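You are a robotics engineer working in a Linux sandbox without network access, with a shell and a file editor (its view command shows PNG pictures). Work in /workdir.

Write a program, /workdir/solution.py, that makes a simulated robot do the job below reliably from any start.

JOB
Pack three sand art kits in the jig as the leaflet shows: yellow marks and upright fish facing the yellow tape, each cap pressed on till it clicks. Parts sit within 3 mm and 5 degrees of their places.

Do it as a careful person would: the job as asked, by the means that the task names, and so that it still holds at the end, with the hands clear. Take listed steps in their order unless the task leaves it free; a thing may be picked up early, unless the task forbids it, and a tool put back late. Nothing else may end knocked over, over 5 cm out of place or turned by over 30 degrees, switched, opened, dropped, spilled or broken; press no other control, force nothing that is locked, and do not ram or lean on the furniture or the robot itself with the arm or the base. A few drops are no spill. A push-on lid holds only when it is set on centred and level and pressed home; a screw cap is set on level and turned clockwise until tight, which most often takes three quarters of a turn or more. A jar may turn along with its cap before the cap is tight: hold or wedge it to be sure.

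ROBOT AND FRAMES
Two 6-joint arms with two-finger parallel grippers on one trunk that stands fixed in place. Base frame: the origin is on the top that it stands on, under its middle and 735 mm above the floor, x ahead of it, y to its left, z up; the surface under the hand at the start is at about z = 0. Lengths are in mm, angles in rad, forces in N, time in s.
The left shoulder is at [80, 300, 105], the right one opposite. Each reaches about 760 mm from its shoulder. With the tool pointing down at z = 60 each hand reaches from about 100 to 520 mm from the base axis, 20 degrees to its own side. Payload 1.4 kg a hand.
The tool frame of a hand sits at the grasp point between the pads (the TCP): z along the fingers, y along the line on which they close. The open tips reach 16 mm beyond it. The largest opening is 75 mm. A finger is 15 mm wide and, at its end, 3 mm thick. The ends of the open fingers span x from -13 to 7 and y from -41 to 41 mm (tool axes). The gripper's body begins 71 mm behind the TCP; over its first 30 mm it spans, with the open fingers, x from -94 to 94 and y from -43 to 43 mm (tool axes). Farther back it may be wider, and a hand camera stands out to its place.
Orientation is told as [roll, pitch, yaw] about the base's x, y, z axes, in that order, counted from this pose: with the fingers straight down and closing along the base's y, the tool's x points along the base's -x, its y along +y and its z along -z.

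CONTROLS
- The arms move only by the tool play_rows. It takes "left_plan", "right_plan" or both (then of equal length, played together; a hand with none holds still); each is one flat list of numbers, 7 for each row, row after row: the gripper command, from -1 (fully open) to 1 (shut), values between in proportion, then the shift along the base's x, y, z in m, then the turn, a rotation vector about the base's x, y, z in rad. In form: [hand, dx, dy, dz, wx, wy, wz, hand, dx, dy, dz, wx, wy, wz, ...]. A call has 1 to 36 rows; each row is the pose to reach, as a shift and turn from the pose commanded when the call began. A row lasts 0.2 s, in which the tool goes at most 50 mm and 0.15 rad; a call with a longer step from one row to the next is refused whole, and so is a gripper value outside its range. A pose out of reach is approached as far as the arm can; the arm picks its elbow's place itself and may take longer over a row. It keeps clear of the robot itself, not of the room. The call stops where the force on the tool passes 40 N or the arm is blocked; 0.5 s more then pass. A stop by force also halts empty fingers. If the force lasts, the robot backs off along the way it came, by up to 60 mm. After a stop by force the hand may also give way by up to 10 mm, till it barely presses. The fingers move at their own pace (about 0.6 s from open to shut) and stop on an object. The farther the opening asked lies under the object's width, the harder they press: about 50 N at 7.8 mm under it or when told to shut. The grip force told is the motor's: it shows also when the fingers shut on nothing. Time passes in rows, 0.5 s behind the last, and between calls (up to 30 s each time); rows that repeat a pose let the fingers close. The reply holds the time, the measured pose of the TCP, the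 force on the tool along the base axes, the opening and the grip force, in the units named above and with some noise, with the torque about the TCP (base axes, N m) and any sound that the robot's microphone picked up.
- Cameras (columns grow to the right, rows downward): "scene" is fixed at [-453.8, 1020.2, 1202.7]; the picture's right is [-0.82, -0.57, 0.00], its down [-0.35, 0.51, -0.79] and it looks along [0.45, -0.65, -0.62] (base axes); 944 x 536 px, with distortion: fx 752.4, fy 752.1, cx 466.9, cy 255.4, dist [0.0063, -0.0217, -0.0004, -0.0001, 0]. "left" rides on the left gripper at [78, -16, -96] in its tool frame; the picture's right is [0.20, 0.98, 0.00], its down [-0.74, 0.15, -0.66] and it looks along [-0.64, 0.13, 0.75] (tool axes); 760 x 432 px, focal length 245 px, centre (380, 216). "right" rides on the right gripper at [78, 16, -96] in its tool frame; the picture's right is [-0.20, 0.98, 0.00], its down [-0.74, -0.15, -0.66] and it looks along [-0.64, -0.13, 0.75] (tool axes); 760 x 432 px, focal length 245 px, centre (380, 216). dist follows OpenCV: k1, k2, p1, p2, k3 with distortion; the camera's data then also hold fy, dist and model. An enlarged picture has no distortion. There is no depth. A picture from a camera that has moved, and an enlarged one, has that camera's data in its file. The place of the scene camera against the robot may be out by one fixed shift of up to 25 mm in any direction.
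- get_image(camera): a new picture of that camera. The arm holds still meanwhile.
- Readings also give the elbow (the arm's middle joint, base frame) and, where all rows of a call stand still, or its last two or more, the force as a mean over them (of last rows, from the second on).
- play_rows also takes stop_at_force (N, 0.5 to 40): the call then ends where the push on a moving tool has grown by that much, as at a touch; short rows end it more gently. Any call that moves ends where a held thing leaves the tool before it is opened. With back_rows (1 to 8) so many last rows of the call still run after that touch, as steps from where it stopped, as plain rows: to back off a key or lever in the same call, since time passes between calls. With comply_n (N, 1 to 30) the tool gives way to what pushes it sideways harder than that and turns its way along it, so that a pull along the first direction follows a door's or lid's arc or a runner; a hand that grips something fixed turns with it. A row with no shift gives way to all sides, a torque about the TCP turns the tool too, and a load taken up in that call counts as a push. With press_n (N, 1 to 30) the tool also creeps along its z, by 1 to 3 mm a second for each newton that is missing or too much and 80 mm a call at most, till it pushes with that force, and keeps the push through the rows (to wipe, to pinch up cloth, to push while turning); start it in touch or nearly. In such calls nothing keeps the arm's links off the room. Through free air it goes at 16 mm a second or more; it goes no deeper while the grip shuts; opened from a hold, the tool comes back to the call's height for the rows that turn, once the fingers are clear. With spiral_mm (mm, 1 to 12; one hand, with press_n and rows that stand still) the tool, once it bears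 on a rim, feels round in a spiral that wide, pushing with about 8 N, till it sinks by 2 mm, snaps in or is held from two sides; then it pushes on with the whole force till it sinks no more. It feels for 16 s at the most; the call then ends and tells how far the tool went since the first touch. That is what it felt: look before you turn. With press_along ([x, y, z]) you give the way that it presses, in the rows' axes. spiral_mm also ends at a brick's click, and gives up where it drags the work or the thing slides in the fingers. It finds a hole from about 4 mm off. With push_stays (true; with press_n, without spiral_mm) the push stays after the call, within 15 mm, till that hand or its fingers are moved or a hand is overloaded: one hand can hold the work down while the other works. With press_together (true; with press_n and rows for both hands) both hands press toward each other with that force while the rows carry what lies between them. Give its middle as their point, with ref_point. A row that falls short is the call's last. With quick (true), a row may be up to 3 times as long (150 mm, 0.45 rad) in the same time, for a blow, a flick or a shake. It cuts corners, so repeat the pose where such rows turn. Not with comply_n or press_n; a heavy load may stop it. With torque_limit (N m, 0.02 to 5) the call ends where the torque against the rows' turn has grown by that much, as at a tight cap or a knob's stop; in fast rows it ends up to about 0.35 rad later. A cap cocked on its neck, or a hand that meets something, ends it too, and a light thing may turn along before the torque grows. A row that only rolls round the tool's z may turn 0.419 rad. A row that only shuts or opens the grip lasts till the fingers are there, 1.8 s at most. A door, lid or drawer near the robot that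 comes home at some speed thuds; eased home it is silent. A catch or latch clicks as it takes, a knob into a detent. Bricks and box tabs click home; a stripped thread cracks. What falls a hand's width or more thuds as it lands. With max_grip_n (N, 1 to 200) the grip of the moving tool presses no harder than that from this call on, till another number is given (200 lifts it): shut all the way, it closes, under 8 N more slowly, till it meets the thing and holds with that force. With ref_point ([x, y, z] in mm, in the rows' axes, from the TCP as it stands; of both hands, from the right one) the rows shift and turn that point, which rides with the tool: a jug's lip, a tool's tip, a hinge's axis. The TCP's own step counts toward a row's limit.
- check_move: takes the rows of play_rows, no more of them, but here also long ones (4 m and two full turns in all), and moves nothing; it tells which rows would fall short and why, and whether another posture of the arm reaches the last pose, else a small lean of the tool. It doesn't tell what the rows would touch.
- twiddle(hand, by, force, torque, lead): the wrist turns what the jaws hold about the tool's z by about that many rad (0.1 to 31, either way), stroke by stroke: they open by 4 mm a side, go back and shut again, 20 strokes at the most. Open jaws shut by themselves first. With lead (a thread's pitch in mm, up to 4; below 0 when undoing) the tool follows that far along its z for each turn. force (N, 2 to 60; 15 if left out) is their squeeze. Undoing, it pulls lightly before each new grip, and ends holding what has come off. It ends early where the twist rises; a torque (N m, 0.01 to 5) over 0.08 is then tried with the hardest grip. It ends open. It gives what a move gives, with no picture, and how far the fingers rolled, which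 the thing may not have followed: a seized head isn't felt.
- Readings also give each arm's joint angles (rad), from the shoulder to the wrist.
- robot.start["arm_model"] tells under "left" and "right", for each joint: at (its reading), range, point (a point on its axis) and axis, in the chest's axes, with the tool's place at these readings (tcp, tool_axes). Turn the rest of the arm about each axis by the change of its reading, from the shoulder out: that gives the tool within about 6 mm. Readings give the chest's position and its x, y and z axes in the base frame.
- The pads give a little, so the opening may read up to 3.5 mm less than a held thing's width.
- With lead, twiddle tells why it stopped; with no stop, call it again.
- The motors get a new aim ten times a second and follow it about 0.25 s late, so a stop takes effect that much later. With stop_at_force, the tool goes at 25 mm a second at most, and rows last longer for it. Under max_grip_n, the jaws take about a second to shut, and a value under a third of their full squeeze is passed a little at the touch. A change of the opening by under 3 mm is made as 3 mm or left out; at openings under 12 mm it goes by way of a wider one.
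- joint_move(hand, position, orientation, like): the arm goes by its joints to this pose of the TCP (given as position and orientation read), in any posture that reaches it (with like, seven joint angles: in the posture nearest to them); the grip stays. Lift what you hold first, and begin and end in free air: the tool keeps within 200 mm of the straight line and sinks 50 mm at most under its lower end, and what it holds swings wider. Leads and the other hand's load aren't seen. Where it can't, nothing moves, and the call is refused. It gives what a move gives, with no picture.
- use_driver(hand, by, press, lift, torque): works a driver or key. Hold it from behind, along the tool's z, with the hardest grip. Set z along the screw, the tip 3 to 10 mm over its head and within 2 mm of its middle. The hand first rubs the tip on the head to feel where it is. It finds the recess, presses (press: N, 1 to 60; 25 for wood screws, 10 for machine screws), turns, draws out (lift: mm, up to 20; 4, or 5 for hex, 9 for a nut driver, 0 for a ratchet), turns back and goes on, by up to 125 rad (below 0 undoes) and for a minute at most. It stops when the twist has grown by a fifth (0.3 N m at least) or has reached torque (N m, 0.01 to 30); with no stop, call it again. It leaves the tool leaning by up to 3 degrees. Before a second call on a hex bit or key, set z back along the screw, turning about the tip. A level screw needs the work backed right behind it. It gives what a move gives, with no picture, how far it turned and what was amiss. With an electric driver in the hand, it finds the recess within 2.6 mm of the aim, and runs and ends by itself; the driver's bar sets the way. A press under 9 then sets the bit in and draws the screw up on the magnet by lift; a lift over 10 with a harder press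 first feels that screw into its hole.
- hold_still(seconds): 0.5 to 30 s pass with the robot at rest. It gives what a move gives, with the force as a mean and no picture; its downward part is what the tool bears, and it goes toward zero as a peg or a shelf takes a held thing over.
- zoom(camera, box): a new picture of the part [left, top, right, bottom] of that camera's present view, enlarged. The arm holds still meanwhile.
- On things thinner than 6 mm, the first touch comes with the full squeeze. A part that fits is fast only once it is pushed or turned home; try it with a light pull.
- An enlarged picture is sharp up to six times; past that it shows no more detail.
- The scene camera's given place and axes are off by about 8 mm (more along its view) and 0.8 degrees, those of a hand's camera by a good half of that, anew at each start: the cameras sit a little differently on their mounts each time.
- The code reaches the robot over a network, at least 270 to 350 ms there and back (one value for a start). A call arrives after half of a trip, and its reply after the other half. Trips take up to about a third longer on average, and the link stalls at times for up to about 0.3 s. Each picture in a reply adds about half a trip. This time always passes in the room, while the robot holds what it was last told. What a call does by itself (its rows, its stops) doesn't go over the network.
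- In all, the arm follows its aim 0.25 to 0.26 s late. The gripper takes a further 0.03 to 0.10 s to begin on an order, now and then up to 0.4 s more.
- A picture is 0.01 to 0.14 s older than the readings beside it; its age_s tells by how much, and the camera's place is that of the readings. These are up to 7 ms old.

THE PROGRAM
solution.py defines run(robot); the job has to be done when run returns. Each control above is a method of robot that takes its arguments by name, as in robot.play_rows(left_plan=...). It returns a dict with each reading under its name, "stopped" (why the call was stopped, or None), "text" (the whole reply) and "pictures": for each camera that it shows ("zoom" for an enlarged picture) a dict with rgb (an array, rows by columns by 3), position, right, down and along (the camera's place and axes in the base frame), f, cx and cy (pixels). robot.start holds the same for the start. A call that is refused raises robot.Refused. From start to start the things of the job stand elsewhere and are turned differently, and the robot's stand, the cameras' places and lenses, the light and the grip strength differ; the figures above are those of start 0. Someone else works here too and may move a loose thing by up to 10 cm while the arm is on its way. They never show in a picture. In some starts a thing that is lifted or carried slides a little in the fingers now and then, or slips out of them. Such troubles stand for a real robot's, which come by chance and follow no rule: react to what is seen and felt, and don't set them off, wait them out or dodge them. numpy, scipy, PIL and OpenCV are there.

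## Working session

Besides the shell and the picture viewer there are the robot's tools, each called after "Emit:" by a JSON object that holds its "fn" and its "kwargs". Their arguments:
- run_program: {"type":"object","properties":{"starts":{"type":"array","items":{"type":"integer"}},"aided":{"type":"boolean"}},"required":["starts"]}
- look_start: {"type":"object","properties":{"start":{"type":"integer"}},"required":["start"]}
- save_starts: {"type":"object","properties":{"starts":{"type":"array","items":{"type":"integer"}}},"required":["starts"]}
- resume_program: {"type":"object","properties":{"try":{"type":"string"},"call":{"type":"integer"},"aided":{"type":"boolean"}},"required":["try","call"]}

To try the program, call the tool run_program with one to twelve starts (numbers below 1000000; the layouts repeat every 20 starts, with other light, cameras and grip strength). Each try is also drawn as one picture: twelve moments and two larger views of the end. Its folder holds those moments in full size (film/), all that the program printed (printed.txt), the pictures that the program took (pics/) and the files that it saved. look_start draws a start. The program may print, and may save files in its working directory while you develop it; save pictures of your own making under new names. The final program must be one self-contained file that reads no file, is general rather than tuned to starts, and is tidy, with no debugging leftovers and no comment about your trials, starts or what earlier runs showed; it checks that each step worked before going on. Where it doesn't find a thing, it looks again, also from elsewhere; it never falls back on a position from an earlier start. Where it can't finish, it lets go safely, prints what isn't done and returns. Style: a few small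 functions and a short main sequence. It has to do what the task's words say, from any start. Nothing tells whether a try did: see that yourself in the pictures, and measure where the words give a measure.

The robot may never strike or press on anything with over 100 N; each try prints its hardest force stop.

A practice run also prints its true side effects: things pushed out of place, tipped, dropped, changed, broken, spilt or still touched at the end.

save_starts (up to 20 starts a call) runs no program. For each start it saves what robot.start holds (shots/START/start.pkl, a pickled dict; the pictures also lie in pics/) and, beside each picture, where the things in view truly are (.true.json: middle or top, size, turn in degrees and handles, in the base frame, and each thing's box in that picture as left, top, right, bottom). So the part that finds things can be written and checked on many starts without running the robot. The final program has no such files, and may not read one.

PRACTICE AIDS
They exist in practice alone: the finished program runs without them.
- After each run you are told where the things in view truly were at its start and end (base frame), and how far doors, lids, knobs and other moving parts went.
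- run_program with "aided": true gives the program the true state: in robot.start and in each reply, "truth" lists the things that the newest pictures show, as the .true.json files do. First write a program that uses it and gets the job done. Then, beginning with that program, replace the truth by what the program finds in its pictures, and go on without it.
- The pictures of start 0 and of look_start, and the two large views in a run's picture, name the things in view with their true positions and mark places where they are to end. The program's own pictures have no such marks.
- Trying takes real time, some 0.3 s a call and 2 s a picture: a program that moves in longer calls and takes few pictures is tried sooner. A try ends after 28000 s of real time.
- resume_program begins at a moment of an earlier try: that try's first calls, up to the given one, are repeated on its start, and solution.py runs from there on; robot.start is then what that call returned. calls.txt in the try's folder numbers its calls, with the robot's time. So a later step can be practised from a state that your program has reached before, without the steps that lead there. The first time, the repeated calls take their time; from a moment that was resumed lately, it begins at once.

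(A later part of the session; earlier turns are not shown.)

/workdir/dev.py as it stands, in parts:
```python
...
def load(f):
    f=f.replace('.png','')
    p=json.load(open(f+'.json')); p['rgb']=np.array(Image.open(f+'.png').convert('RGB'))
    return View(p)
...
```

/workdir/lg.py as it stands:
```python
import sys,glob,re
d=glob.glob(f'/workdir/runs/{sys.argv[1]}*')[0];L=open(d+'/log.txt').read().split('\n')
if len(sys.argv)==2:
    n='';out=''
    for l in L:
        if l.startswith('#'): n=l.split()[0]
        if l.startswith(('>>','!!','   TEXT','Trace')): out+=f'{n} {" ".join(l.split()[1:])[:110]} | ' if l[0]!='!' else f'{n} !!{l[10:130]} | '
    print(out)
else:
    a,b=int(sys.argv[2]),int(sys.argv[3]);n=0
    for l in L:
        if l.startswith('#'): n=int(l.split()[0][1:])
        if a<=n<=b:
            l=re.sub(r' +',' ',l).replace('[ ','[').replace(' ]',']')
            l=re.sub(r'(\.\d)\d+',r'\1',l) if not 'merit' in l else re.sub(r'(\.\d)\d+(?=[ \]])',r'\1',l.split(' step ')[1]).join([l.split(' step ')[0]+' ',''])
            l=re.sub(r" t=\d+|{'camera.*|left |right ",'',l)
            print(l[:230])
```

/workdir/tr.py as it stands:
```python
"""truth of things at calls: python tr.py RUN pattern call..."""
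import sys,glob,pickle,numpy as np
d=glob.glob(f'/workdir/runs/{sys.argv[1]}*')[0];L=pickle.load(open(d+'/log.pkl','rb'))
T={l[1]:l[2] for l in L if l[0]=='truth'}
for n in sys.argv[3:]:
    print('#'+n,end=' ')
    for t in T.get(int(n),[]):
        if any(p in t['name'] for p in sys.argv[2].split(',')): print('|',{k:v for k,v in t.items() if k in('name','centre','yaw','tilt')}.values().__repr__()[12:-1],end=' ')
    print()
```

View /workdir/v/a.png

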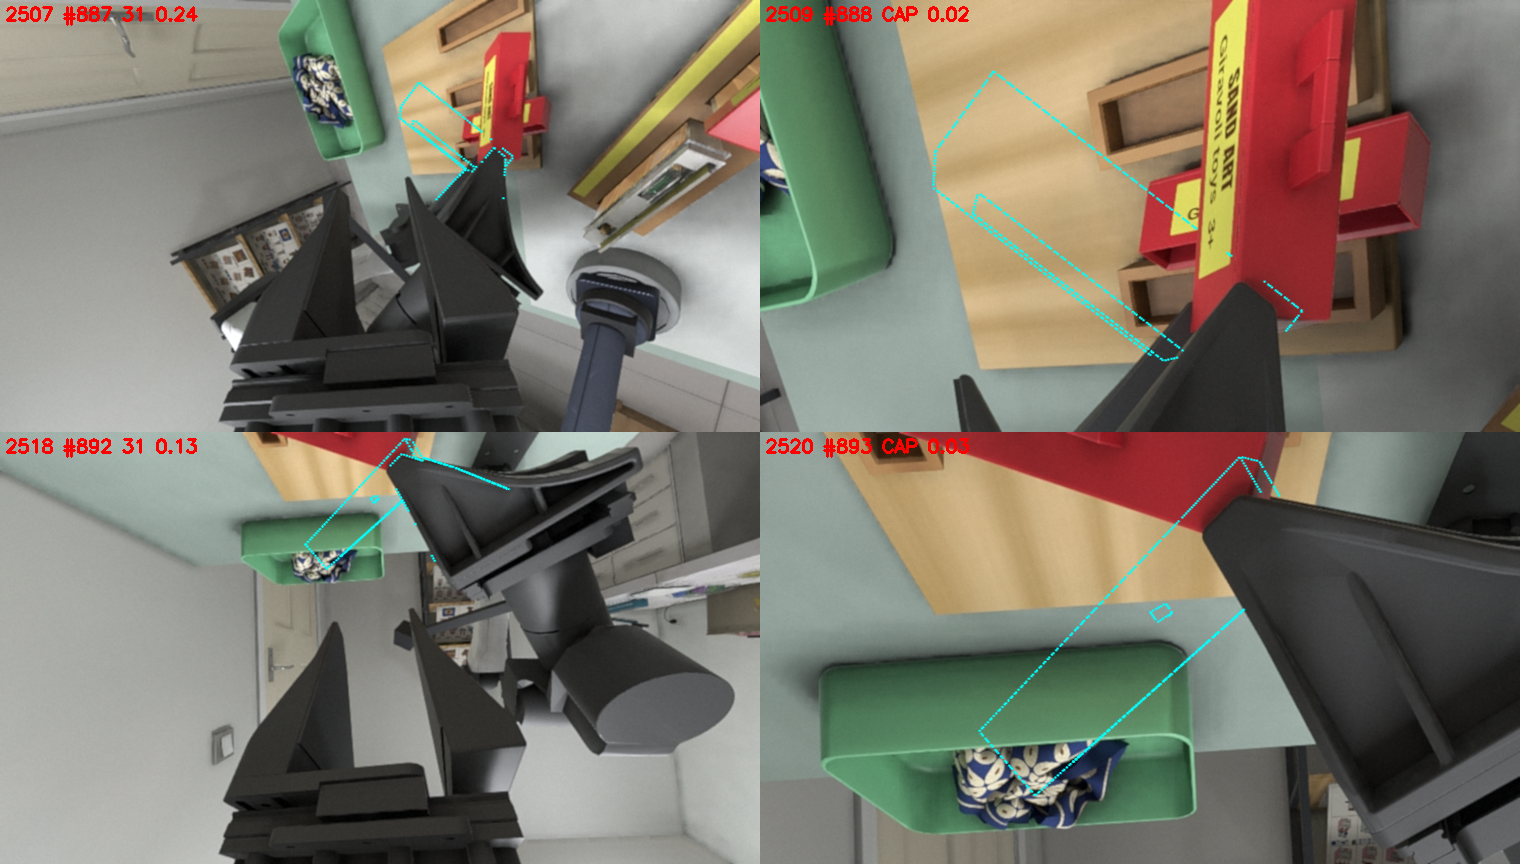

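```bash
cd /workdir; export OMP_NUM_THREADS=1 OPENBLAS_NUM_THREADS=1; cat > sl.py <<'E'
"""slides of held parts by truth: distance of the nearest part's centre in the tool frame, between consecutive plays"""
import sys,glob,pickle,numpy as np
from scipy.spatial.transform import Rotation as R
D=R.from_euler('y',180,degrees=True).as_matrix()
for d in sorted(sum([glob.glob(f'/workdir/runs/{a}*') for a in sys.argv[1:]],[])):
    L=pickle.load(open(d+'/log.pkl','rb'));T={l[1]:l[2] for l in L if l[0]=='truth'}
    if not T: continue
    print('==',d[14:]);last={}
    for l in L:
        if l[0]!='play': continue
        _,n,h,pl,o,r,st=l
        if pl[-1,0]<.99: last.pop(h,None);continue
        p=np.array(r['position']);M=R.from_euler('xyz',r['orientation']).as_matrix()@D
        c=[(np.linalg.norm(np.array(t['centre'])-p),t) for t in T.get(n,[]) if t['name'].split()[-1] in('case','board','strip','stick','cap') and t['name'] not in('card board','case board') and (h not in last or t['name']==last[h][1])]
        if not c: continue
        dist,t=min(c,key=lambda x:x[0])
        if dist>75: continue
        loc=M.T@(np.array(t['centre'])-p)
        if h in last and np.linalg.norm(loc-last[h][0])>7: print(f'  #{n} {h} {t["name"].split()[-1]} rows {len(pl)} {last[h][0].round()} -> {loc.round()} gap {r["finger_gap"]} f {r["contact_force"]}')
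        last[h]=(loc,t['name'])
E
python sl.py 017 013 | cut -c1-150; python lg.py 017_start5;  python lg.py 017_start8
```

```text
== 013_start0
== 013_start1
  #171 left board rows 23 [ 1.  2. 14.] -> [0. 1. 6.] gap 1.0 f [1.5, -0.2, 0.6]
  #303 left strip rows 23 [0. 4. 8.] -> [-2. -1. -2.] gap 4.8 f [1.3, -1.1, 2.1]
  #385 left strip rows 14 [15.  3. 48.] -> [14. -4. 49.] gap 4.8 f [1.4, -0.3, 3.0]
  #401 right strip rows 15 [20.  1. 19.] -> [14.  3. 22.] gap 4.8 f [-1.6, -4.8, -0.3]
  #409 right strip rows 4 [16.  4. 19.] -> [18.  3. 11.] gap 4.8 f [1.0, 0.7, 6.7]
  #446 right strip rows 18 [19.  3.  3.] -> [12. -1. -6.] gap 4.8 f [-0.2, 0.4, -1.1]
  #450 right strip rows 21 [12. -1. -6.] -> [16. -1. -0.] gap 4.8 f [-0.9, -0.7, -2.9]
  #456 right strip rows 17 [12.  0. -6.] -> [20.  6.  3.] gap 4.8 f [0.8, 2.3, 2.1]
  #464 right strip rows 4 [20.  5. -0.] -> [16.  5. -9.] gap 4.9 f [0.4, 1.4, 5.6]
  #501 right strip rows 18 [ 13.   5. -13.] -> [  6.  -1. -19.] gap 4.8 f [0.3, 0.1, -2.2]
  #509 right strip rows 17 [  6.  -1. -19.] -> [ 12.  -1. -14.] gap 4.8 f [0.5, -1.0, 1.0]
  #511 right strip rows 17 [ 12.  -1. -14.] -> [  6.   0. -19.] gap 4.8 f [0.3, 0.0, 2.3]
  #517 right strip rows 17 [  6.   0. -19.] -> [ 14.   4. -13.] gap 4.8 f [1.0, 1.8, 1.2]
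  #562 right strip rows 18 [  8.   4. -19.] -> [  0.  -2. -24.] gap 4.8 f [0.5, 0.6, -1.3]
  #566 right strip rows 15 [  0.  -2. -24.] -> [  6.   1. -19.] gap 4.8 f [-0.6, -1.1, -1.2]
  #568 right strip rows 14 [  6.   1. -19.] -> [  0.   0. -25.] gap 4.8 f [-0.4, 0.7, -3.0]
  #572 right strip rows 18 [  0.   0. -25.] -> [  7.   5. -19.] gap 4.8 f [-0.9, 0.8, 3.0]
== 013_start2
  #100 left case rows 17 [ 6. -4. 31.] -> [ 7.  3. 33.] gap 21.6 f [0.3, 0.0, -0.6]
  #166 right board rows 12 [-2.  0.  8.] -> [5. 6. 8.] gap 1.1 f [-0.8, -1.8, -0.9]
  #245 right board rows 8 [-14.   5.  36.] -> [-20.   4.  30.] gap 1.1 f [-11.0, -5.3, 20.5]
== 013_start3
== 013_start4
== 013_start5
  #101 left case rows 8 [ 4.  0. 34.] -> [-6.  1. 36.] gap 21.5 f [0.3, 0.9, 0.1]
  #134 left case rows 11 [-3. -1. 34.] -> [ 8.  3. 34.] gap 21.5 f [0.5, -0.2, 0.1]
  #167 left board rows 10 [13.  4. 13.] -> [ 8. -2. 10.] gap 1.1 f [-0.2, -0.6, -1.0]
  #235 left board rows 11 [11.  4. 13.] -> [ 4. -2. 11.] gap 1.1 f [0.4, -0.5, 0.1]
  #269 right strip rows 7 [3. 0. 9.] -> [-3.  4. 13.] gap 4.8 f [-2.3, -3.8, -3.6]
  #303 left strip rows 11 [17.  5. 13.] -> [10. -2. 11.] gap 4.8 f [0.0, -0.9, 1.4]
  #336 left strip rows 16 [ 9.  4. -3.] -> [ 0. -2. -3.] gap 4.8 f [0.8, -0.8, 0.4]
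  #402 right stick rows 16 [10.  3.  3.] -> [ 8. 10.  8.] gap 4.4 f [0.0, 2.5, 1.7]
  #436 left stick rows 15 [25.  5.  7.] -> [16. -2.  4.] gap 3.0 f [0.9, -0.4, 2.7]
  #467 left cap rows 14 [10. -4.  5.] -> [ 3. -0.  3.] gap 23.7 f [0.2, -0.4, -0.4]
  #501 left cap rows 21 [-42. -10.  23.] -> [-32.   3.  21.] gap 31.4 f [1.1, 0.1, -0.2]
  #517 right cap rows 11 [-39.  -4.   8.] -> [-37.   3.  12.] gap 24.1 f [-0.5, -0.3, -0.3]
  #545 right cap rows 19 [-37.   2.  13.] -> [-44.  -0.   1.] gap 23.7 f [-0.4, 0.8, -3.4]
  #549 right cap rows 19 [-44.  -0.   1.] -> [-27.   2.   7.] gap 23.7 f [1.9, 0.6, 1.4]
  #551 right cap rows 19 [-27.   2.   7.] -> [-44.   0.   0.] gap 23.7 f [-0.1, 1.1, -3.4]
== 013_start6
== 013_start8
== 017_start0
  #66 left case rows 23 [-1.  6. 35.] -> [ 6.  7. 33.] gap 21.7 f [1.2, -1.6, 0.6]
  #179 left case rows 20 [10.  4. 30.] -> [16. -3. 35.] gap 21.7 f [1.8, -1.3, -0.7]
  #215 left case rows 23 [ 9.  7. 36.] -> [16.  6. 32.] gap 22.0 f [-1.7, 3.5, 0.8]
  #297 left case rows 20 [17.  3. 27.] -> [14. -2. 30.] gap 21.7 f [0.7, 0.4, 1.3]
  #299 left case rows 16 [14. -2. 30.] -> [16.  6. 32.] gap 21.7 f [-2.3, 4.9, -3.7]
  #381 left case rows 21 [19.  3. 26.] -> [12.  5. 33.] gap 21.7 f [0.4, 0.0, 0.4]
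  #466 left case rows 20 [19.  3. 26.] -> [11.  6. 33.] gap 21.7 f [1.7, 1.1, 0.9]
== 017_start1
  #182 left board rows 23 [ 2.  2. 11.] -> [1. 1. 4.] gap 1.0 f [1.6, -1.3, 2.4]
  #338 left strip rows 23 [-1.  1.  3.] -> [-3. -1. -8.] gap 4.8 f [0.9, -0.9, 1.8]
  #584 left stick rows 12 [16.  3.  9.] -> [13. -3.  1.] gap 3.1 f [3.6, -4.0, 2.4]
  #585 left stick rows 12 [13. -3.  1.] -> [ 9. -1. -6.] gap 3.1 f [0.7, -0.6, -0.1]
  #663 left cap rows 23 [39.  8.  7.] -> [40. 14. 14.] gap 31.5 f [0.7, -0.8, 0.8]
  #684 right cap rows 16 [-5. -5.  6.] -> [-8.  2.  6.] gap 23.6 f [0.7, -0.4, -0.4]
  #685 right cap rows 15 [-8.  2.  6.] -> [-13.   3.  11.] gap 23.6 f [1.0, 3.3, 1.2]
  #727 left cap rows 19 [-35.   7.   8.] -> [-32.   5.  17.] gap 31.5 f [1.8, -1.1, 0.9]
== 017_start2
  #98 left case rows 21 [ 5. -3. 31.] -> [ 5.  3. 33.] gap 21.6 f [-0.7, 2.1, -1.7]
  #173 right board rows 14 [-1. -0.  7.] -> [5. 5. 7.] gap 1.1 f [0.1, -2.1, -2.5]
  #212 right board rows 13 [-1. -1.  6.] -> [4. 5. 7.] gap 1.1 f [0.4, 0.1, 0.5]
  #330 right board rows 15 [-9.  4. 41.] -> [-16.  -0.  35.] gap 1.1 f [0.1, 0.8, 0.0]
  #336 right board rows 19 [-16.  -0.  35.] -> [-6. -2. 39.] gap 1.1 f [0.9, 0.3, -1.5]
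  #338 right board rows 19 [-6. -2. 39.] -> [-17.  -0.  34.] gap 1.1 f [-0.1, -0.5, 2.5]
  #342 right board rows 15 [-17.  -0.  34.] -> [-5.  6. 40.] gap 1.1 f [0.9, 0.2, 1.3]
  #384 right strip rows 14 [ 2. -2. 10.] -> [ 6.  5. 11.] gap 4.9 f [0.8, 1.7, 0.0]
  #424 right strip rows 15 [-0. -1.  9.] -> [ 5.  5. 10.] gap 4.6 f [0.1, -0.9, -1.4]
  #500 right strip rows 18 [ 5.  5. 11.] -> [-6.  0.  5.] gap 4.6 f [0.0, 1.0, -2.8]
  #506 right strip rows 23 [-6.  0.  5.] -> [-1. -3.  9.] gap 4.6 f [0.9, 0.4, 1.1]
  #514 right strip rows 16 [-6. -0.  6.] -> [ 6.  6. 15.] gap 4.6 f [0.0, -1.3, -0.7]
  #594 right stick rows 13 [ 5. -1. -0.] -> [4. 7. 4.] gap 4.6 f [-1.7, -2.6, -3.1]
  #638 right stick rows 15 [ 6. -1.  7.] -> [ 5.  5. 10.] gap 4.6 f [-0.2, 0.2, 0.7]
  #813 right cap rows 18 [ 1.  4. -0.] -> [-8.  3.  3.] gap 23.5 f [0.0, -1.3, -0.9]
  #814 right cap rows 18 [-8.  3.  3.] -> [-8. -8.  4.] gap 23.5 f [0.0, -2.3, 0.4]
== 017_start3
  #66 right case rows 22 [ 6. -7. 38.] -> [-8. -4. 37.] gap 22.0 f [1.6, 1.7, 0.6]
  #104 right case rows 21 [  1. -10.  39.] -> [-15.  -4.  39.] gap 22.0 f [0.0, 1.0, -0.1]
  #143 left case rows 21 [-0. -3. 31.] -> [-19.  -4.  28.] gap 22.0 f [1.2, -1.4, -0.2]
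  #161 right case rows 10 [ 9. -4. 39.] -> [ 13. -11.  38.] gap 18.4 f [1.4, 0.1, 0.5]
  #179 left case rows 15 [ 20. -21.  21.] -> [ 12. -20.  32.] gap 22.0 f [-1.2, 0.7, -0.6]
  #236 right board rows 22 [ 3. -4.  1.] -> [8. 3. 1.] gap 1.1 f [0.2, -0.6, -1.2]
  #278 right board rows 23 [ 5. -5.  8.] -> [13.  1.  9.] gap 1.1 f [0.4, -0.4, 0.4]
  #370 right strip rows 21 [ 6. -4. 11.] -> [13.  2. 11.] gap 4.7 f [-0.5, -1.7, -2.2]
  #490 right stick rows 20 [13. -0.  9.] -> [ 0. -5. 11.] gap 4.3 f [-0.5, -0.3, 0.5]
  #530 right stick rows 18 [11. -1.  9.] -> [-1. -4. 11.] gap 4.3 f [0.8, -0.3, 0.4]
  #569 right stick rows 20 [ 7. -4.  7.] -> [15.  1.  8.] gap 4.3 f [0.6, 2.0, 0.9]
  #608 left cap rows 19 [ 6. -0. -1.] -> [  5. -20.   0.] gap 23.8 f [1.8, -3.3, 2.0]
  #681 left cap rows 18 [  4. -21.  -1.] -> [-19.  -2. -20.] gap 23.8 f [0.9, -0.6, 2.7]
  #692 left cap rows 18 [-19.  -2. -20.] -> [ 11.  -1. -10.] gap 23.8 f [0.9, 1.1, 0.9]
  #694 left cap rows 9 [ 11.  -1. -10.] -> [-4. -5. -9.] gap 23.8 f [-1.3, -1.8, -1.2]
  #697 left cap rows 21 [-4. -5. -9.] -> [ 8.  0. -3.] gap 23.8 f [0.6, 0.6, -0.3]
  #698 left cap rows 21 [ 8.  0. -3.] -> [ 5. -7. -4.] gap 23.8 f [1.3, -0.1, 1.4]
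  #699 left cap rows 21 [ 5. -7. -4.] -> [ -1.  -1. -15.] gap 23.8 f [2.3, 1.1, -0.8]
  #702 left cap rows 20 [ -1.  -1. -15.] -> [ 11. -22.  -2.] gap 23.8 f [0.2, 2.4, -1.4]
  #771 left cap rows 18 [ 10. -23.  -2.] -> [-19.  -2. -19.] gap 23.8 f [0.0, -0.5, -0.6]
  #782 left cap rows 12 [-19.  -2. -19.] -> [ -2.  -8. -13.] gap 23.8 f [0.2, -0.2, 0.9]
  #783 left cap rows 12 [ -2.  -8. -13.] -> [-13.  -7.  -7.] gap 23.8 f [0.7, 1.0, -1.3]
  #785 left cap rows 14 [-13.  -7.  -7.] -> [  7. -16.  -1.] gap 23.8 f [0.2, 0.5, -0.5]
  #786 left cap rows 13 [  7. -16.  -1.] -> [10. -2. -4.] gap 23.8 f [1.1, -1.0, 0.3]
  #790 left cap rows 12 [10. -2. -4.] -> [ 10. -11.   0.] gap 23.8 f [-1.0, 0.6, -1.1]
  #791 left cap rows 12 [ 10. -11.   0.] -> [ -0. -15.   0.] gap 23.8 f [-1.1, 1.2, -1.4]
  #794 left cap rows 16 [ -0. -15.   0.] -> [10. -4.  2.] gap 23.8 f [-1.1, -0.6, -1.0]
  #795 left cap rows 15 [10. -4.  2.] -> [  2.   0. -11.] gap 23.8 f [-0.2, 0.0, -0.4]
  #799 left cap rows 16 [  2.   0. -11.] -> [ 9. -3. -2.] gap 23.8 f [1.0, 0.1, 0.3]
  #802 left cap rows 11 [ 9. -3. -2.] -> [ 11. -21.  -0.] gap 23.8 f [-1.9, 3.7, -3.4]
  #884 left cap rows 13 [38.  4. 12.] -> [11. -0. 51.] gap 31.3 f [2.0, -1.2, 0.7]
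  #885 left cap rows 13 [11. -0. 51.] -> [ 3. 16. 42.] gap 31.3 f [1.0, -2.0, 1.1]
== 017_start4
  #142 left case rows 16 [-17.  -0.  43.] -> [-10.  -3.  47.] gap 22.1 f [2.2, -2.4, 1.7]
  #181 right board rows 15 [9. 4. 8.] -> [ -5. -13.  14.] gap 1.1 f [1.1, 0.1, 0.5]
  #221 right board rows 12 [7. 2. 6.] -> [  1. -10.  11.] gap 1.1 f [0.5, 0.0, -1.1]
  #261 right board rows 10 [10.  7.  6.] -> [ 1. -7. 11.] gap 1.1 f [-0.6, -0.6, -1.2]
  #299 right strip rows 13 [14. 12.  9.] -> [  1. -11.  15.] gap 4.8 f [0.0, -0.1, -0.8]
  #339 right strip rows 12 [10.  5. 10.] -> [ 4. -7. 16.] gap 4.8 f [1.0, 0.7, 1.2]
  #379 right strip rows 19 [10.  9. 10.] -> [ -5. -14.  17.] gap 4.8 f [-0.5, -1.0, -1.6]
  #419 right stick rows 20 [15. 13.  6.] -> [ -0. -13.  13.] gap 4.5 f [0.1, -1.6, -2.6]
  #459 right stick rows 16 [14.  8.  7.] -> [ 5. -9. 12.] gap 4.5 f [2.1, 1.4, 1.8]
  #499 right stick rows 12 [13.  6.  7.] -> [ 6. -5. 11.] gap 4.2 f [-2.5, -1.2, -1.7]
  #535 left cap rows 10 [-1. -1.  4.] -> [ 6. -4.  4.] gap 23.8 f [-0.5, 3.0, -2.3]
  #591 right cap rows 12 [  4. -12.  -5.] -> [ 1. -5.  3.] gap 23.8 f [-2.6, -1.3, 0.6]
  #648 right cap rows 9 [ 1. 21. 13.] -> [ 3. 14. 11.] gap 23.8 f [-1.0, -1.6, 0.6]
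== 017_start5
  #63 left case rows 12 [11.  1. 35.] -> [ 3.  1. 34.] gap 21.8 f [0.4, 0.3, 0.1]
  #102 left case rows 16 [ 5. -0. 36.] -> [-5. -0. 37.] gap 21.8 f [-0.4, 0.3, 0.6]
  #140 left case rows 15 [-3. -2. 36.] -> [ 7.  3. 36.] gap 21.8 f [-0.7, -0.4, 0.5]
  #178 left board rows 11 [12.  4. 12.] -> [ 7. -1. 10.] gap 1.1 f [-0.1, -0.7, -0.4]
  #255 left board rows 13 [11.  4. 11.] -> [ 4. -2. 10.] gap 1.1 f [1.6, -0.7, 1.5]
  #294 right strip rows 9 [ 0.  1. 11.] -> [-6.  3. 16.] gap 4.8 f [-1.0, -2.5, -1.8]
  #332 left strip rows 12 [16.  4. 13.] -> [ 9. -2. 10.] gap 4.8 f [1.6, -0.3, 1.2]
  #371 left strip rows 17 [ 7.  5. -2.] -> [-3. -2. -5.] gap 4.8 f [-0.6, 0.3, -0.5]
  #447 right stick rows 19 [9. 3. 4.] -> [ 5. 10.  7.] gap 4.4 f [-2.0, -5.1, -3.4]
  #486 left stick rows 15 [25.  6.  7.] -> [15. -1.  4.] gap 3.3 f [1.1, -0.1, 1.9]
  #524 left cap rows 21 [-24.  -3.   8.] -> [-30.   1.   6.] gap 23.7 f [3.1, 0.7, 1.1]
  #550 left cap rows 20 [-22.  -1.   6.] -> [-38.   3.  10.] gap 23.7 f [-0.5, 1.5, -0.9]
  #552 left cap rows 20 [-38.   3.  10.] -> [-22.  -1.   8.] gap 23.7 f [-1.3, -0.5, -2.6]
  #558 left cap rows 21 [-22.  -1.   8.] -> [-35.  -2.   9.] gap 23.7 f [0.6, -0.3, -0.9]
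  #560 left cap rows 20 [-35.  -2.   9.] -> [-27.  -2.  11.] gap 23.7 f [-0.5, 0.2, -0.6]
  #561 left cap rows 19 [-27.  -2.  11.] -> [-35.   7.  15.] gap 23.7 f [0.2, -2.0, -0.8]
  #567 left cap rows 17 [-33.   7.  13.] -> [-30.   1.   8.] gap 23.7 f [1.1, 0.1, 0.1]
  #596 left cap rows 15 [-22.  -1.   9.] -> [-31.   5.  10.] gap 23.7 f [2.9, 1.3, 2.7]
  #598 left cap rows 14 [-31.   5.  10.] -> [-22.  -1.   9.] gap 23.7 f [-1.6, -0.5, -3.2]
  #610 left cap rows 13 [-31.   7.  13.] -> [-33.   1.   9.] gap 23.7 f [2.9, 0.8, 0.7]
  #630 left cap rows 4 [-29.  -5.  -3.] -> [-31.  -0.   3.] gap 23.7 f [-0.1, -1.3, 2.7]
  #645 left cap rows 7 [-31.  -4.  -4.] -> [-33.   1.   1.] gap 23.7 f [-0.2, -0.3, 5.4]
  #646 left cap rows 22 [-33.   1.   1.] -> [-21.  -0.   1.] gap 23.7 f [-0.1, 0.1, -4.2]
  #655 left cap rows 17 [-30.  -1.   2.] -> [-21.  -0.   0.] gap 23.7 f [0.1, 0.6, -2.1]
  #659 left cap rows 18 [-21.  -0.   0.] -> [-36.   4.   3.] gap 23.7 f [2.5, -0.4, 3.3]
  #661 left cap rows 6 [-36.   4.   3.] -> [-27.  -0.   4.] gap 23.7 f [4.4, 0.0, 1.4]
  #671 left cap rows 16 [-32.   1.   2.] -> [-21.  -1.  -1.] gap 23.7 f [-0.8, -0.9, -3.6]
  #675 left cap rows 16 [-21.  -1.  -1.] -> [-27.   5.   3.] gap 23.7 f [0.1, 0.5, -2.1]
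  #676 left cap rows 15 [-27.   5.   3.] -> [-34.   6.   6.] gap 23.7 f [-0.2, 0.6, -0.1]
  #681 left cap rows 17 [-31.   5.   4.] -> [-27.  -2.   1.] gap 23.7 f [0.2, 0.6, -0.3]
  #682 left cap rows 17 [-27.  -2.   1.] -> [-34.  -1.  -1.] gap 23.7 f [-1.4, -0.5, -2.3]
  #685 left cap rows 11 [-34.  -1.  -1.] -> [-25.   3.   0.] gap 23.7 f [1.2, 1.8, -1.8]
  #704 left cap rows 4 [-26.   6.  -7.] -> [-26.   1.  -0.] gap 23.7 f [-1.1, -0.6, 4.6]
== 017_start6
  #174 right case rows 23 [-5. -3. 46.] -> [-16.  -6.  46.] gap 21.8 f [0.5, 0.8, 0.0]
  #215 right board rows 23 [ 2. -3.  1.] -> [5. 4. 4.] gap 1.0 f [0.4, 0.5, 0.5]
  #457 right stick rows 14 [13.  1.  5.] -> [ 4. -4.  8.] gap 4.2 f [-1.5, -1.3, -3.3]
  #495 right stick rows 20 [13. -1.  6.] -> [  3. -10.  10.] gap 4.2 f [0.9, 1.1, 0.0]
  #535 right stick rows 17 [11.  0.  8.] -> [ 1. -5. 12.] gap 4.4 f [2.9, 0.8, 1.4]
  #711 right cap rows 15 [ 21. -11.  42.] -> [18.  6. 42.] gap 23.6 f [0.6, -0.3, -1.2]
== 017_start8
  #68 left case rows 5 [19.  5. 32.] -> [13. 13. 38.] gap 22.0 f [-0.7, 2.3, -2.0]
  #107 left case rows 10 [20. -1. 31.] -> [19. 13. 38.] gap 22.0 f [0.2, 2.7, -2.1]
  #146 left case rows 17 [-4. -3. 44.] -> [ 3. 13. 51.] gap 21.6 f [2.0, -5.8, 2.5]
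  #184 right board rows 13 [ 5.  2. 11.] -> [-8. -5. 13.] gap 1.2 f [-1.7, -1.6, -2.8]
  #225 right board rows 13 [0. 2. 3.] -> [15.  6.  5.] gap 1.2 f [0.6, 0.9, 0.9]
  #312 right board rows 18 [18.  2. 11.] -> [ -2. -11.  14.] gap 1.2 f [-0.9, 0.6, 1.4]
  #314 right board rows 16 [ -2. -11.  14.] -> [11.  2. 12.] gap 1.2 f [-0.4, 0.9, -2.8]
  #316 right board rows 20 [11.  2. 12.] -> [21.  1. 11.] gap 1.2 f [-0.4, -1.5, -3.2]
  #320 right board rows 21 [21.  1. 11.] -> [12.  8. 12.] gap 1.2 f [0.4, 0.3, 1.6]
  #390 right board rows 12 [12.  8. 14.] -> [21.  2. 12.] gap 1.2 f [-1.1, 0.9, -2.4]
  #391 right board rows 14 [21.  2. 12.] -> [16.  9. 15.] gap 1.2 f [0.5, 0.5, -0.6]
  #392 right board rows 14 [16.  9. 15.] -> [ 4. 18. 18.] gap 1.2 f [0.0, 0.8, 0.4]
  #394 right board rows 23 [ 4. 18. 18.] -> [12.  4. 16.] gap 1.2 f [-0.3, 1.2, -0.2]
  #396 right board rows 22 [ 9.  3. 14.] -> [15. -2. 15.] gap 1.2 f [1.5, -0.8, 0.8]
  #398 right board rows 20 [15. -2. 15.] -> [21.  0. 11.] gap 1.2 f [0.1, 0.6, 1.1]
  #445 right board rows 8 [10.  3. 10.] -> [-0. -4. 12.] gap 1.2 f [-1.1, -1.0, -2.5]
  #483 right strip rows 17 [ 7.  7. 13.] -> [-11.  -5.  15.] gap 4.8 f [-0.5, -1.5, -1.4]
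  #523 right strip rows 10 [8. 4. 4.] -> [-3. -4.  8.] gap 4.8 f [0.8, -0.8, 0.7]
  #563 right strip rows 17 [ 8.  8. 19.] -> [ 14. -12.  20.] gap 24.0 f [1.6, 0.7, 0.4]
  #604 right strip rows 19 [ 12. -13.  19.] -> [26.  2. 19.] gap 24.0 f [1.1, 0.1, 2.3]
  #606 right strip rows 20 [26.  2. 19.] -> [ 7. -4. 19.] gap 24.0 f [0.8, -0.8, 0.7]
  #608 right strip rows 23 [ 7. -4. 19.] -> [12. -5. 26.] gap 24.0 f [-0.2, 0.1, 0.9]
  #611 right strip rows 13 [14. -5. 24.] -> [25.  1. 19.] gap 24.0 f [-0.6, -0.6, -3.6]
  #615 right strip rows 18 [25.  1. 19.] -> [12. 21. 15.] gap 24.0 f [0.6, 0.1, 2.5]
  #634 right strip rows 18 [12. 21. 15.] -> [25.  3. 18.] gap 24.0 f [-0.3, 1.4, -2.5]
  #636 right strip rows 14 [23.  7. 22.] -> [19. 17. 24.] gap 24.0 f [0.0, 0.7, 0.1]
  #639 right strip rows 18 [19. 17. 24.] -> [23. 10. 22.] gap 24.0 f [0.1, -1.8, -2.3]
  #640 right strip rows 17 [23. 10. 22.] -> [29.  3. 18.] gap 24.0 f [0.8, 0.7, 1.6]
  #644 right strip rows 18 [29.  3. 18.] -> [  7. -11.  23.] gap 24.0 f [0.8, 0.5, 0.8]
  #646 right strip rows 15 [  7. -11.  23.] -> [ 10. -10.  29.] gap 24.0 f [-0.8, 0.7, -3.8]
  #647 right strip rows 14 [ 10. -10.  29.] -> [18. -7. 29.] gap 24.0 f [1.8, 0.5, 1.6]
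  #650 right strip rows 12 [21. -6. 28.] -> [30.  1. 23.] gap 24.0 f [0.4, 0.6, -2.7]
  #654 right strip rows 16 [30.  1. 23.] -> [ 10. -12.  24.] gap 24.0 f [0.6, 0.0, 2.5]
  #656 right strip rows 14 [ 10. -12.  24.] -> [19.  2. 25.] gap 24.0 f [-0.1, 1.4, -0.6]
  #657 right strip rows 14 [19.  2. 25.] -> [11.  5. 29.] gap 24.0 f [0.2, 0.0, 0.1]
  #659 right strip rows 23 [11.  5. 29.] -> [29.  3. 23.] gap 24.0 f [-0.3, 0.5, -3.3]
 survey | #2 locate | #31 locate | #45 take left case CASE[214. 433. 11.] 95 | #61 put left case 95 | #85 take left case CASE[293. 435. 11.] 94 | #101 put left case 94 | #122 take left case CASE[372. 435. 11.] 30 | #139 put left case 30 | #160 take left board BOARD[218. -79. 12.] 67 | #177 put left board 67 | #198 take right board BOARD[377. -78. 12.] 235 | #216 put right board 235 | #237 take left board BOARD[298. -79. 12.] 67 | #254 put left board 67 | #275 take right strip STRIP[ 378. -161. 12.] 112 | #293 put right strip 112 | #314 take left strip STRIP[ 299. -162. 12.] 35 | #331 put left strip 35 | #353 take left strip STRIP[ 217. -163. 12.] 8 | #370 put left strip 8 | #390 take right stick STICK[ 377. -214. 12.] 33 | #407 put right stick 33 | #429 take right stick STICK[ 300. -215. 12.] 35 | #446 put right stick 35 | #468 take left stick STICK[ 219. -217. 12.] 36 | #485 put left stick 36 | #507 take left cap CAP[212. 538. 10.] 5 | #523 put left cap 5 | #547 !! a cap would not go home | #547 take_stock cap | #566 put left cap 5 | #592 heard: snap | #593 !! a cap would not go home | #593 take_stock cap | #609 put left cap 5 | #645 stops so far: 1, the hardest at 40 N | stopped in row 6 (left hand): the force on the tool passed its limit at | #645 !! stopped in row 6 (left hand): the force on the tool passed its limit at 40 N (the readings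 are from after the stop); th | #645 take_stock cap | #650 locate | #684 put left cap 5 | #704 stops so far: 2, the hardest at 42 N | stopped in row 4 (left hand): the force on the tool passed its limit at | #704 !! stopped in row 4 (left hand): the force on the tool passed its limit at 42 N (the readings are from after the stop); th | #704 (most recent call last): | 
 survey | #2 locate | #40 locate | #50 take left case CASE[221. 145. 11.] 31 | #67 put left case 31 | #90 take left case CASE[303. 149. 11.] 32 | #106 put left case 32 | #129 take left case CASE[383. 152. 11.] 8 | #145 put left case 8 | #166 take right board BOARD[ 289. -376. 12.] 65 | #183 put right board 65 | #206 take right board BOARD[ 368. -377. 12.] 225 | #224 put right board 225 | #308 !! a board would not go home | #308 take_stock board | #319 put right board 225 | #386 !! a board would not go home | #386 take_stock board | #403 put right board 225 | #426 take right board BOARD[ 213. -376. 12.] 66 | #444 put right board 66 | #465 take right strip STRIP[ 214. -458. 12.] 31 | #482 put right strip 31 | #505 take right strip STRIP[ 293. -458. 12.] 19 | #522 put right strip 19 | #545 take right strip STRIP[ 373. -459. 12.] 201 | #562 put right strip 201 | #601 !! a pose is out of reach | #601 take_stock strip | #613 hand_over right left strip 312 | #618 take left strip STRIP[367. 105. 260.] 312 | #631 !! the fingers missed a strip | #631 take_stock strip | #637 locate | #653 put right strip 201 | #653 !! a pose is out of reach | #653 take_stock strip | #662 put right strip 201 | #662 !! a pose is out of reach | #662 (most recent call last): | 
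```

```bash
cd /workdir; export OMP_NUM_THREADS=1 OPENBLAS_NUM_THREADS=1; python lg.py 017_start5 528 547 | cut -c1-130; python lg.py 017_start5 578 593 | grep -v fit | cut -c1-130; python tr.py 017_start5 cap,kit 533 537 544 547 578 591 593 | sed 's/red header //g; s/clear kit //g' | cut -c1-330
```

```text
#528 get_image 
 fit[1331] JIG merit 0.80 n 300 sh 0.85 [-2.9 0.1 1.2 0.3 0.4 0.1] sd [2.6 2.7 1.8 0.5 0.5 0.5]
 fit[1332] fingers merit 0.73 n 219 sh 0.88 [0.1 -0.2 -0.0 -0.0 -0.0 -0.0] sd [1.0 1.1 1.2 0.4 0.3 0.3]
#529 zoom 
 fit[1334] CAP merit 0.88 n 300 sh 0.84 [1.2 -0.1 0.3 0.6 -0.0 0.1] sd [1.2 0.8 1.2 0.6 0.8 0.6]
#530 rows=3 d=[-2.1 2.9 -16.7] p=[270.3 207.8 165.6] f=[0.5 -0.1 0.4] gap=23.7 
#531 zoom 
 fit[1338] CASE merit 0.49 n 300 sh 0.77 [0.3 -0.2 -0.6 -0.0 0.1 0.2] sd [0.7 0.7 0.7 0.3 0.2 0.3]
 fit[1339] CAP merit 0.86 n 300 sh 0.85 [-0.2 -1.1 -0.5 -0.1 0.1 -0.1] sd [0.7 0.7 0.7 0.4 0.3 0.3]
#532 zoom 
 fit[1341] CASE merit 0.65 n 98 sh 0.18 [0.4 0.1 0.1 -0.0 -0.0 -0.0] sd [0.8 0.8 0.6 0.3 0.2 0.3]
 fit[1342] CAP merit 0.83 n 264 sh 0.70 [-0.0 0.1 -0.5 0.0 -0.1 0.1] sd [0.4 0.3 0.5 0.3 0.3 0.3]
 poke 0 0 tilt 2.6
#533 rows=2 d=[2.5 -1.2 -9.4] p=[271.6 207.2 155.8] f=[-0.3 0.2 -0.1] gap=23.7 
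#534 zoom 
 fit[1346] CASE merit 0.70 n 256 sh 0.62 [0.2 0.1 -0.5 0.1 0.1 -0.1] sd [0.5 0.6 0.4 0.2 0.1 0.2]
 fit[1347] CAP merit 0.85 n 300 sh 0.81 [0.6 0.9 0.7 0.0 -0.0 -0.0] sd [0.5 0.5 0.5 0.3 0.2 0.2]
#535 zoom 
 fit[1349] CASE merit 0.70 n 73 sh 0.18 [-0.1 -0.3 -0.0 -0.0 -0.0 0.0] sd [0.7 0.7 0.5 0.3 0.2 0.2]
 fit[1350] CAP merit 0.82 n 252 sh 0.70 [0.0 0.0 -0.2 0.0 -0.0 0.0] sd [0.3 0.2 0.3 0.2 0.2 0.1]
#536 rows=2 d=[0.5 -0.4 -4.4] p=[272.7 206.8 152.7] f=[0.8 -1.2 1.5] gap=23.7 
 lag -4 [0.0 0.5 -1.2] [1.2] lead [-0.5 -0.0 -1.3]
#537 rows=2 d=[-0.3 -0.1 -5.2] p=[272.9 207.3 147.2] f=[0.2 0.2 0.5] gap=23.7 
 lag 0 [0.7 0.5 0.3] [-0.3] lead [-1.0 -0.7 -1.0]
#538 rows=3 d=[0.1 -1.0 -8.6] p=[273.3 207.3 138.2] f=[-0.3 0.1 1.] gap=23.7 
 lag 9 [0.9 0.3 0.3] [-0.3] lead [-1.3 -1.7 -0.6]
#539 rows=2 d=[0.0 -1.2 -4.8] p=[272.6 206.9 135.5] f=[-1.1 -0.2 2.6] gap=23.7 
 lag 14.4 [0.7 -0.6 -2.2] [2.2] lead [-0.5 -2.5 -2.8]
#540 rows=3 d=[-0. -0. -10.] p=[271.6 206.7 133.9] f=[-0.9 -0.5 10.4] gap=23.7 
#541 rows=3 d=[-0. -0. -10.] p=[272.4 207. 133.3] f=[-0.5 -1.2 17.8] gap=23.7 
#542 rows=3 d=[-0. -0. -10.] p=[272.7 208.2 132.4] f=[-1.8 -2.9 24.6] gap=23.7 
#543 rows=3 d=[-0. -0. -5.] p=[271.6 208.8 129.7] f=[-2. -2.4 25.2] gap=23.7 
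#544 rows=3 d=[-0. -0. -5.] p=[271.8 208.7 129.1] f=[-2.6 -3.3 29.3] gap=23.7 
#545 rows=3 d=[-0. -0. -5.] p=[272.1 209.1 128.9] f=[-4.2 -4.1 32.7] gap=23.7 
#546 rows=5 d=[0.0 4.7 41.2] p=[273.7 208.4 134.2] f=[-0.7 -1.7 5.4] gap=23.7 
#547 rows=6 d=[-2.1 -1.3 30.6] p=[271.2 208.9 157.8] f=[-1. 1.7 -1.3] gap=23.7 
!! SETBACK a cap would not go home
>> take_stock cap
#578 zoom 
#579 zoom 
#580 rows=2 d=[0.2 -0.3 -4.5] p=[272.4 98.4 151.] f=[0.3 -1.1 0.3] gap=23.7 
 lag -4 [-0.1 0.0 0.4] [-0.4] lead [0.1 0.2 0.3]
#581 rows=1 d=[0.3 -0.0 -3.6] p=[272.7 98.8 148.2] f=[1.6 -1.5 0.8] gap=23.7 
 lag 0 [0.3 0.0 -0.9] [0.8] lead [0.2 -0.1 -0.5]
#582 rows=3 d=[0.7 -1.1 -9.4] p=[273.6 97.7 141.7] f=[-0.2 0. 1.] gap=23.7 
 lag 9 [-0.3 0.3 -3.2] [3.2] lead [0.1 -0.2 -3.4]
#583 rows=3 d=[0.1 -0.5 -8.0] p=[272.7 97.2 135.9] f=[-1.5 0.9 3.] gap=23.7 
 lag 14.4 [-0.4 -1.1 -2.6] [2.6] lead [1.2 -0.2 -5.7]
#584 rows=3 d=[-0. -0. -10.] p=[272. 97.1 135.2] f=[-0.9 -0.8 9.8] gap=23.7 
#585 rows=3 d=[-0. -0. -10.] p=[271.7 97.6 134.9] f=[0.1 -1.2 16.2] gap=23.7 
#586 rows=3 d=[-0. -0. -10.] p=[271.9 97.7 134.5] f=[-1.4 -1.4 21.4] gap=23.7 
#587 rows=3 d=[-0. -0. -5.] p=[271.7 97.4 134.2] f=[-2.3 -1. 23.3] gap=23.7 
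#588 rows=3 d=[-0. -0. -5.] p=[271.1 98.1 131.7] f=[-2.9 -0.9 25.8] gap=23.7 
#589 rows=3 d=[-0. -0. -5.] p=[271.1 97.8 129.2] f=[-3.4 -0.9 28.3] gap=23.7 
#590 rows=3 d=[-0. -0. -5.] p=[271.2 97.1 128.2] f=[-4.3 -0.9 30.7] gap=24.1 
#591 rows=3 d=[-0. -0. -5.] p=[271.4 96.7 127.8] f=[-4.7 0.1 32.9] gap=23.7 
#592 rows=6 d=[-2.5 -0.2 52.6] p=[271.5 94.5 134.9] f=[-1.4 1.8 0.8] gap=23.7 {'heard': 'snap'}
 TEXT heard: snap
#593 rows=6 d=[0.2 4.3 29.7] p=[271.9 94.4 153.6] f=[-1.4 -0.6 -1.7] gap=23.7 
!! SETBACK a cap would not go home
>> take_stock cap
#533 | ['case', [275.0, 290.0, 64.0], -90.0, 0] | ['case', [275.0, 180.0, 64.0], -90.0, 0] | ['case', [275.0, 71.0, 64.0], -90.0, 0] | ['cap', [272.0, 181.0, 151.0], 90.0, 4] | ['cap', [312.0, 591.0, 21.0], -105.0, 90] | ['cap', [390.0, 562.0, 21.0], -52.0, 90] 
#537 | ['case', [275.0, 290.0, 64.0], -90.0, 0] | ['case', [275.0, 180.0, 64.0], -90.0, 0] | ['case', [275.0, 71.0, 64.0], -90.0, 0] | ['cap', [273.0, 180.0, 142.0], 90.0, 4] | ['cap', [312.0, 591.0, 21.0], -105.0, 90] | ['cap', [390.0, 562.0, 21.0], -52.0, 90] 
#544 | ['case', [275.0, 290.0, 64.0], -90.0, 0] | ['case', [275.0, 181.0, 65.0], -90.0, 1] | ['case', [275.0, 71.0, 64.0], -90.0, 0] | ['cap', [273.0, 182.0, 130.0], 90.0, 5] | ['cap', [312.0, 591.0, 21.0], -105.0, 90] | ['cap', [390.0, 562.0, 21.0], -52.0, 90] 
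#547 | ['case', [275.0, 290.0, 64.0], -90.0, 0] | ['case', [275.0, 181.0, 64.0], -90.0, 0] | ['case', [275.0, 71.0, 64.0], -90.0, 0] | ['cap', [272.0, 182.0, 152.0], 90.0, 0] | ['cap', [312.0, 591.0, 21.0], -105.0, 90] | ['cap', [390.0, 562.0, 21.0], -52.0, 90] 
#578 | ['case', [275.0, 290.0, 64.0], -90.0, 0] | ['case', [275.0, 181.0, 64.0], -90.0, 0] | ['case', [275.0, 71.0, 64.0], -90.0, 0] | ['cap', [274.0, 73.0, 150.0], 91.0, 3] | ['cap', [312.0, 591.0, 21.0], -105.0, 90] | ['cap', [390.0, 562.0, 21.0], -52.0, 90] 
#591 | ['case', [275.0, 290.0, 64.0], -90.0, 0] | ['case', [275.0, 181.0, 64.0], -90.0, 0] | ['case', [275.0, 71.0, 64.0], -89.0, 0] | ['cap', [274.0, 71.0, 129.0], 91.0, 5] | ['cap', [312.0, 591.0, 21.0], -105.0, 90] | ['cap', [390.0, 562.0, 21.0], -52.0, 90] 
#593 | ['case', [275.0, 290.0, 64.0], -90.0, 0] | ['case', [275.0, 181.0, 64.0], -90.0, 0] | ['case', [275.0, 69.0, 83.0], -89.0, 2] | ['cap', [274.0, 67.0, 147.0], 91.0, 2] | ['cap', [312.0, 591.0, 21.0], -105.0, 90] | ['cap', [390.0, 562.0, 21.0], -52.0, 90] 
```

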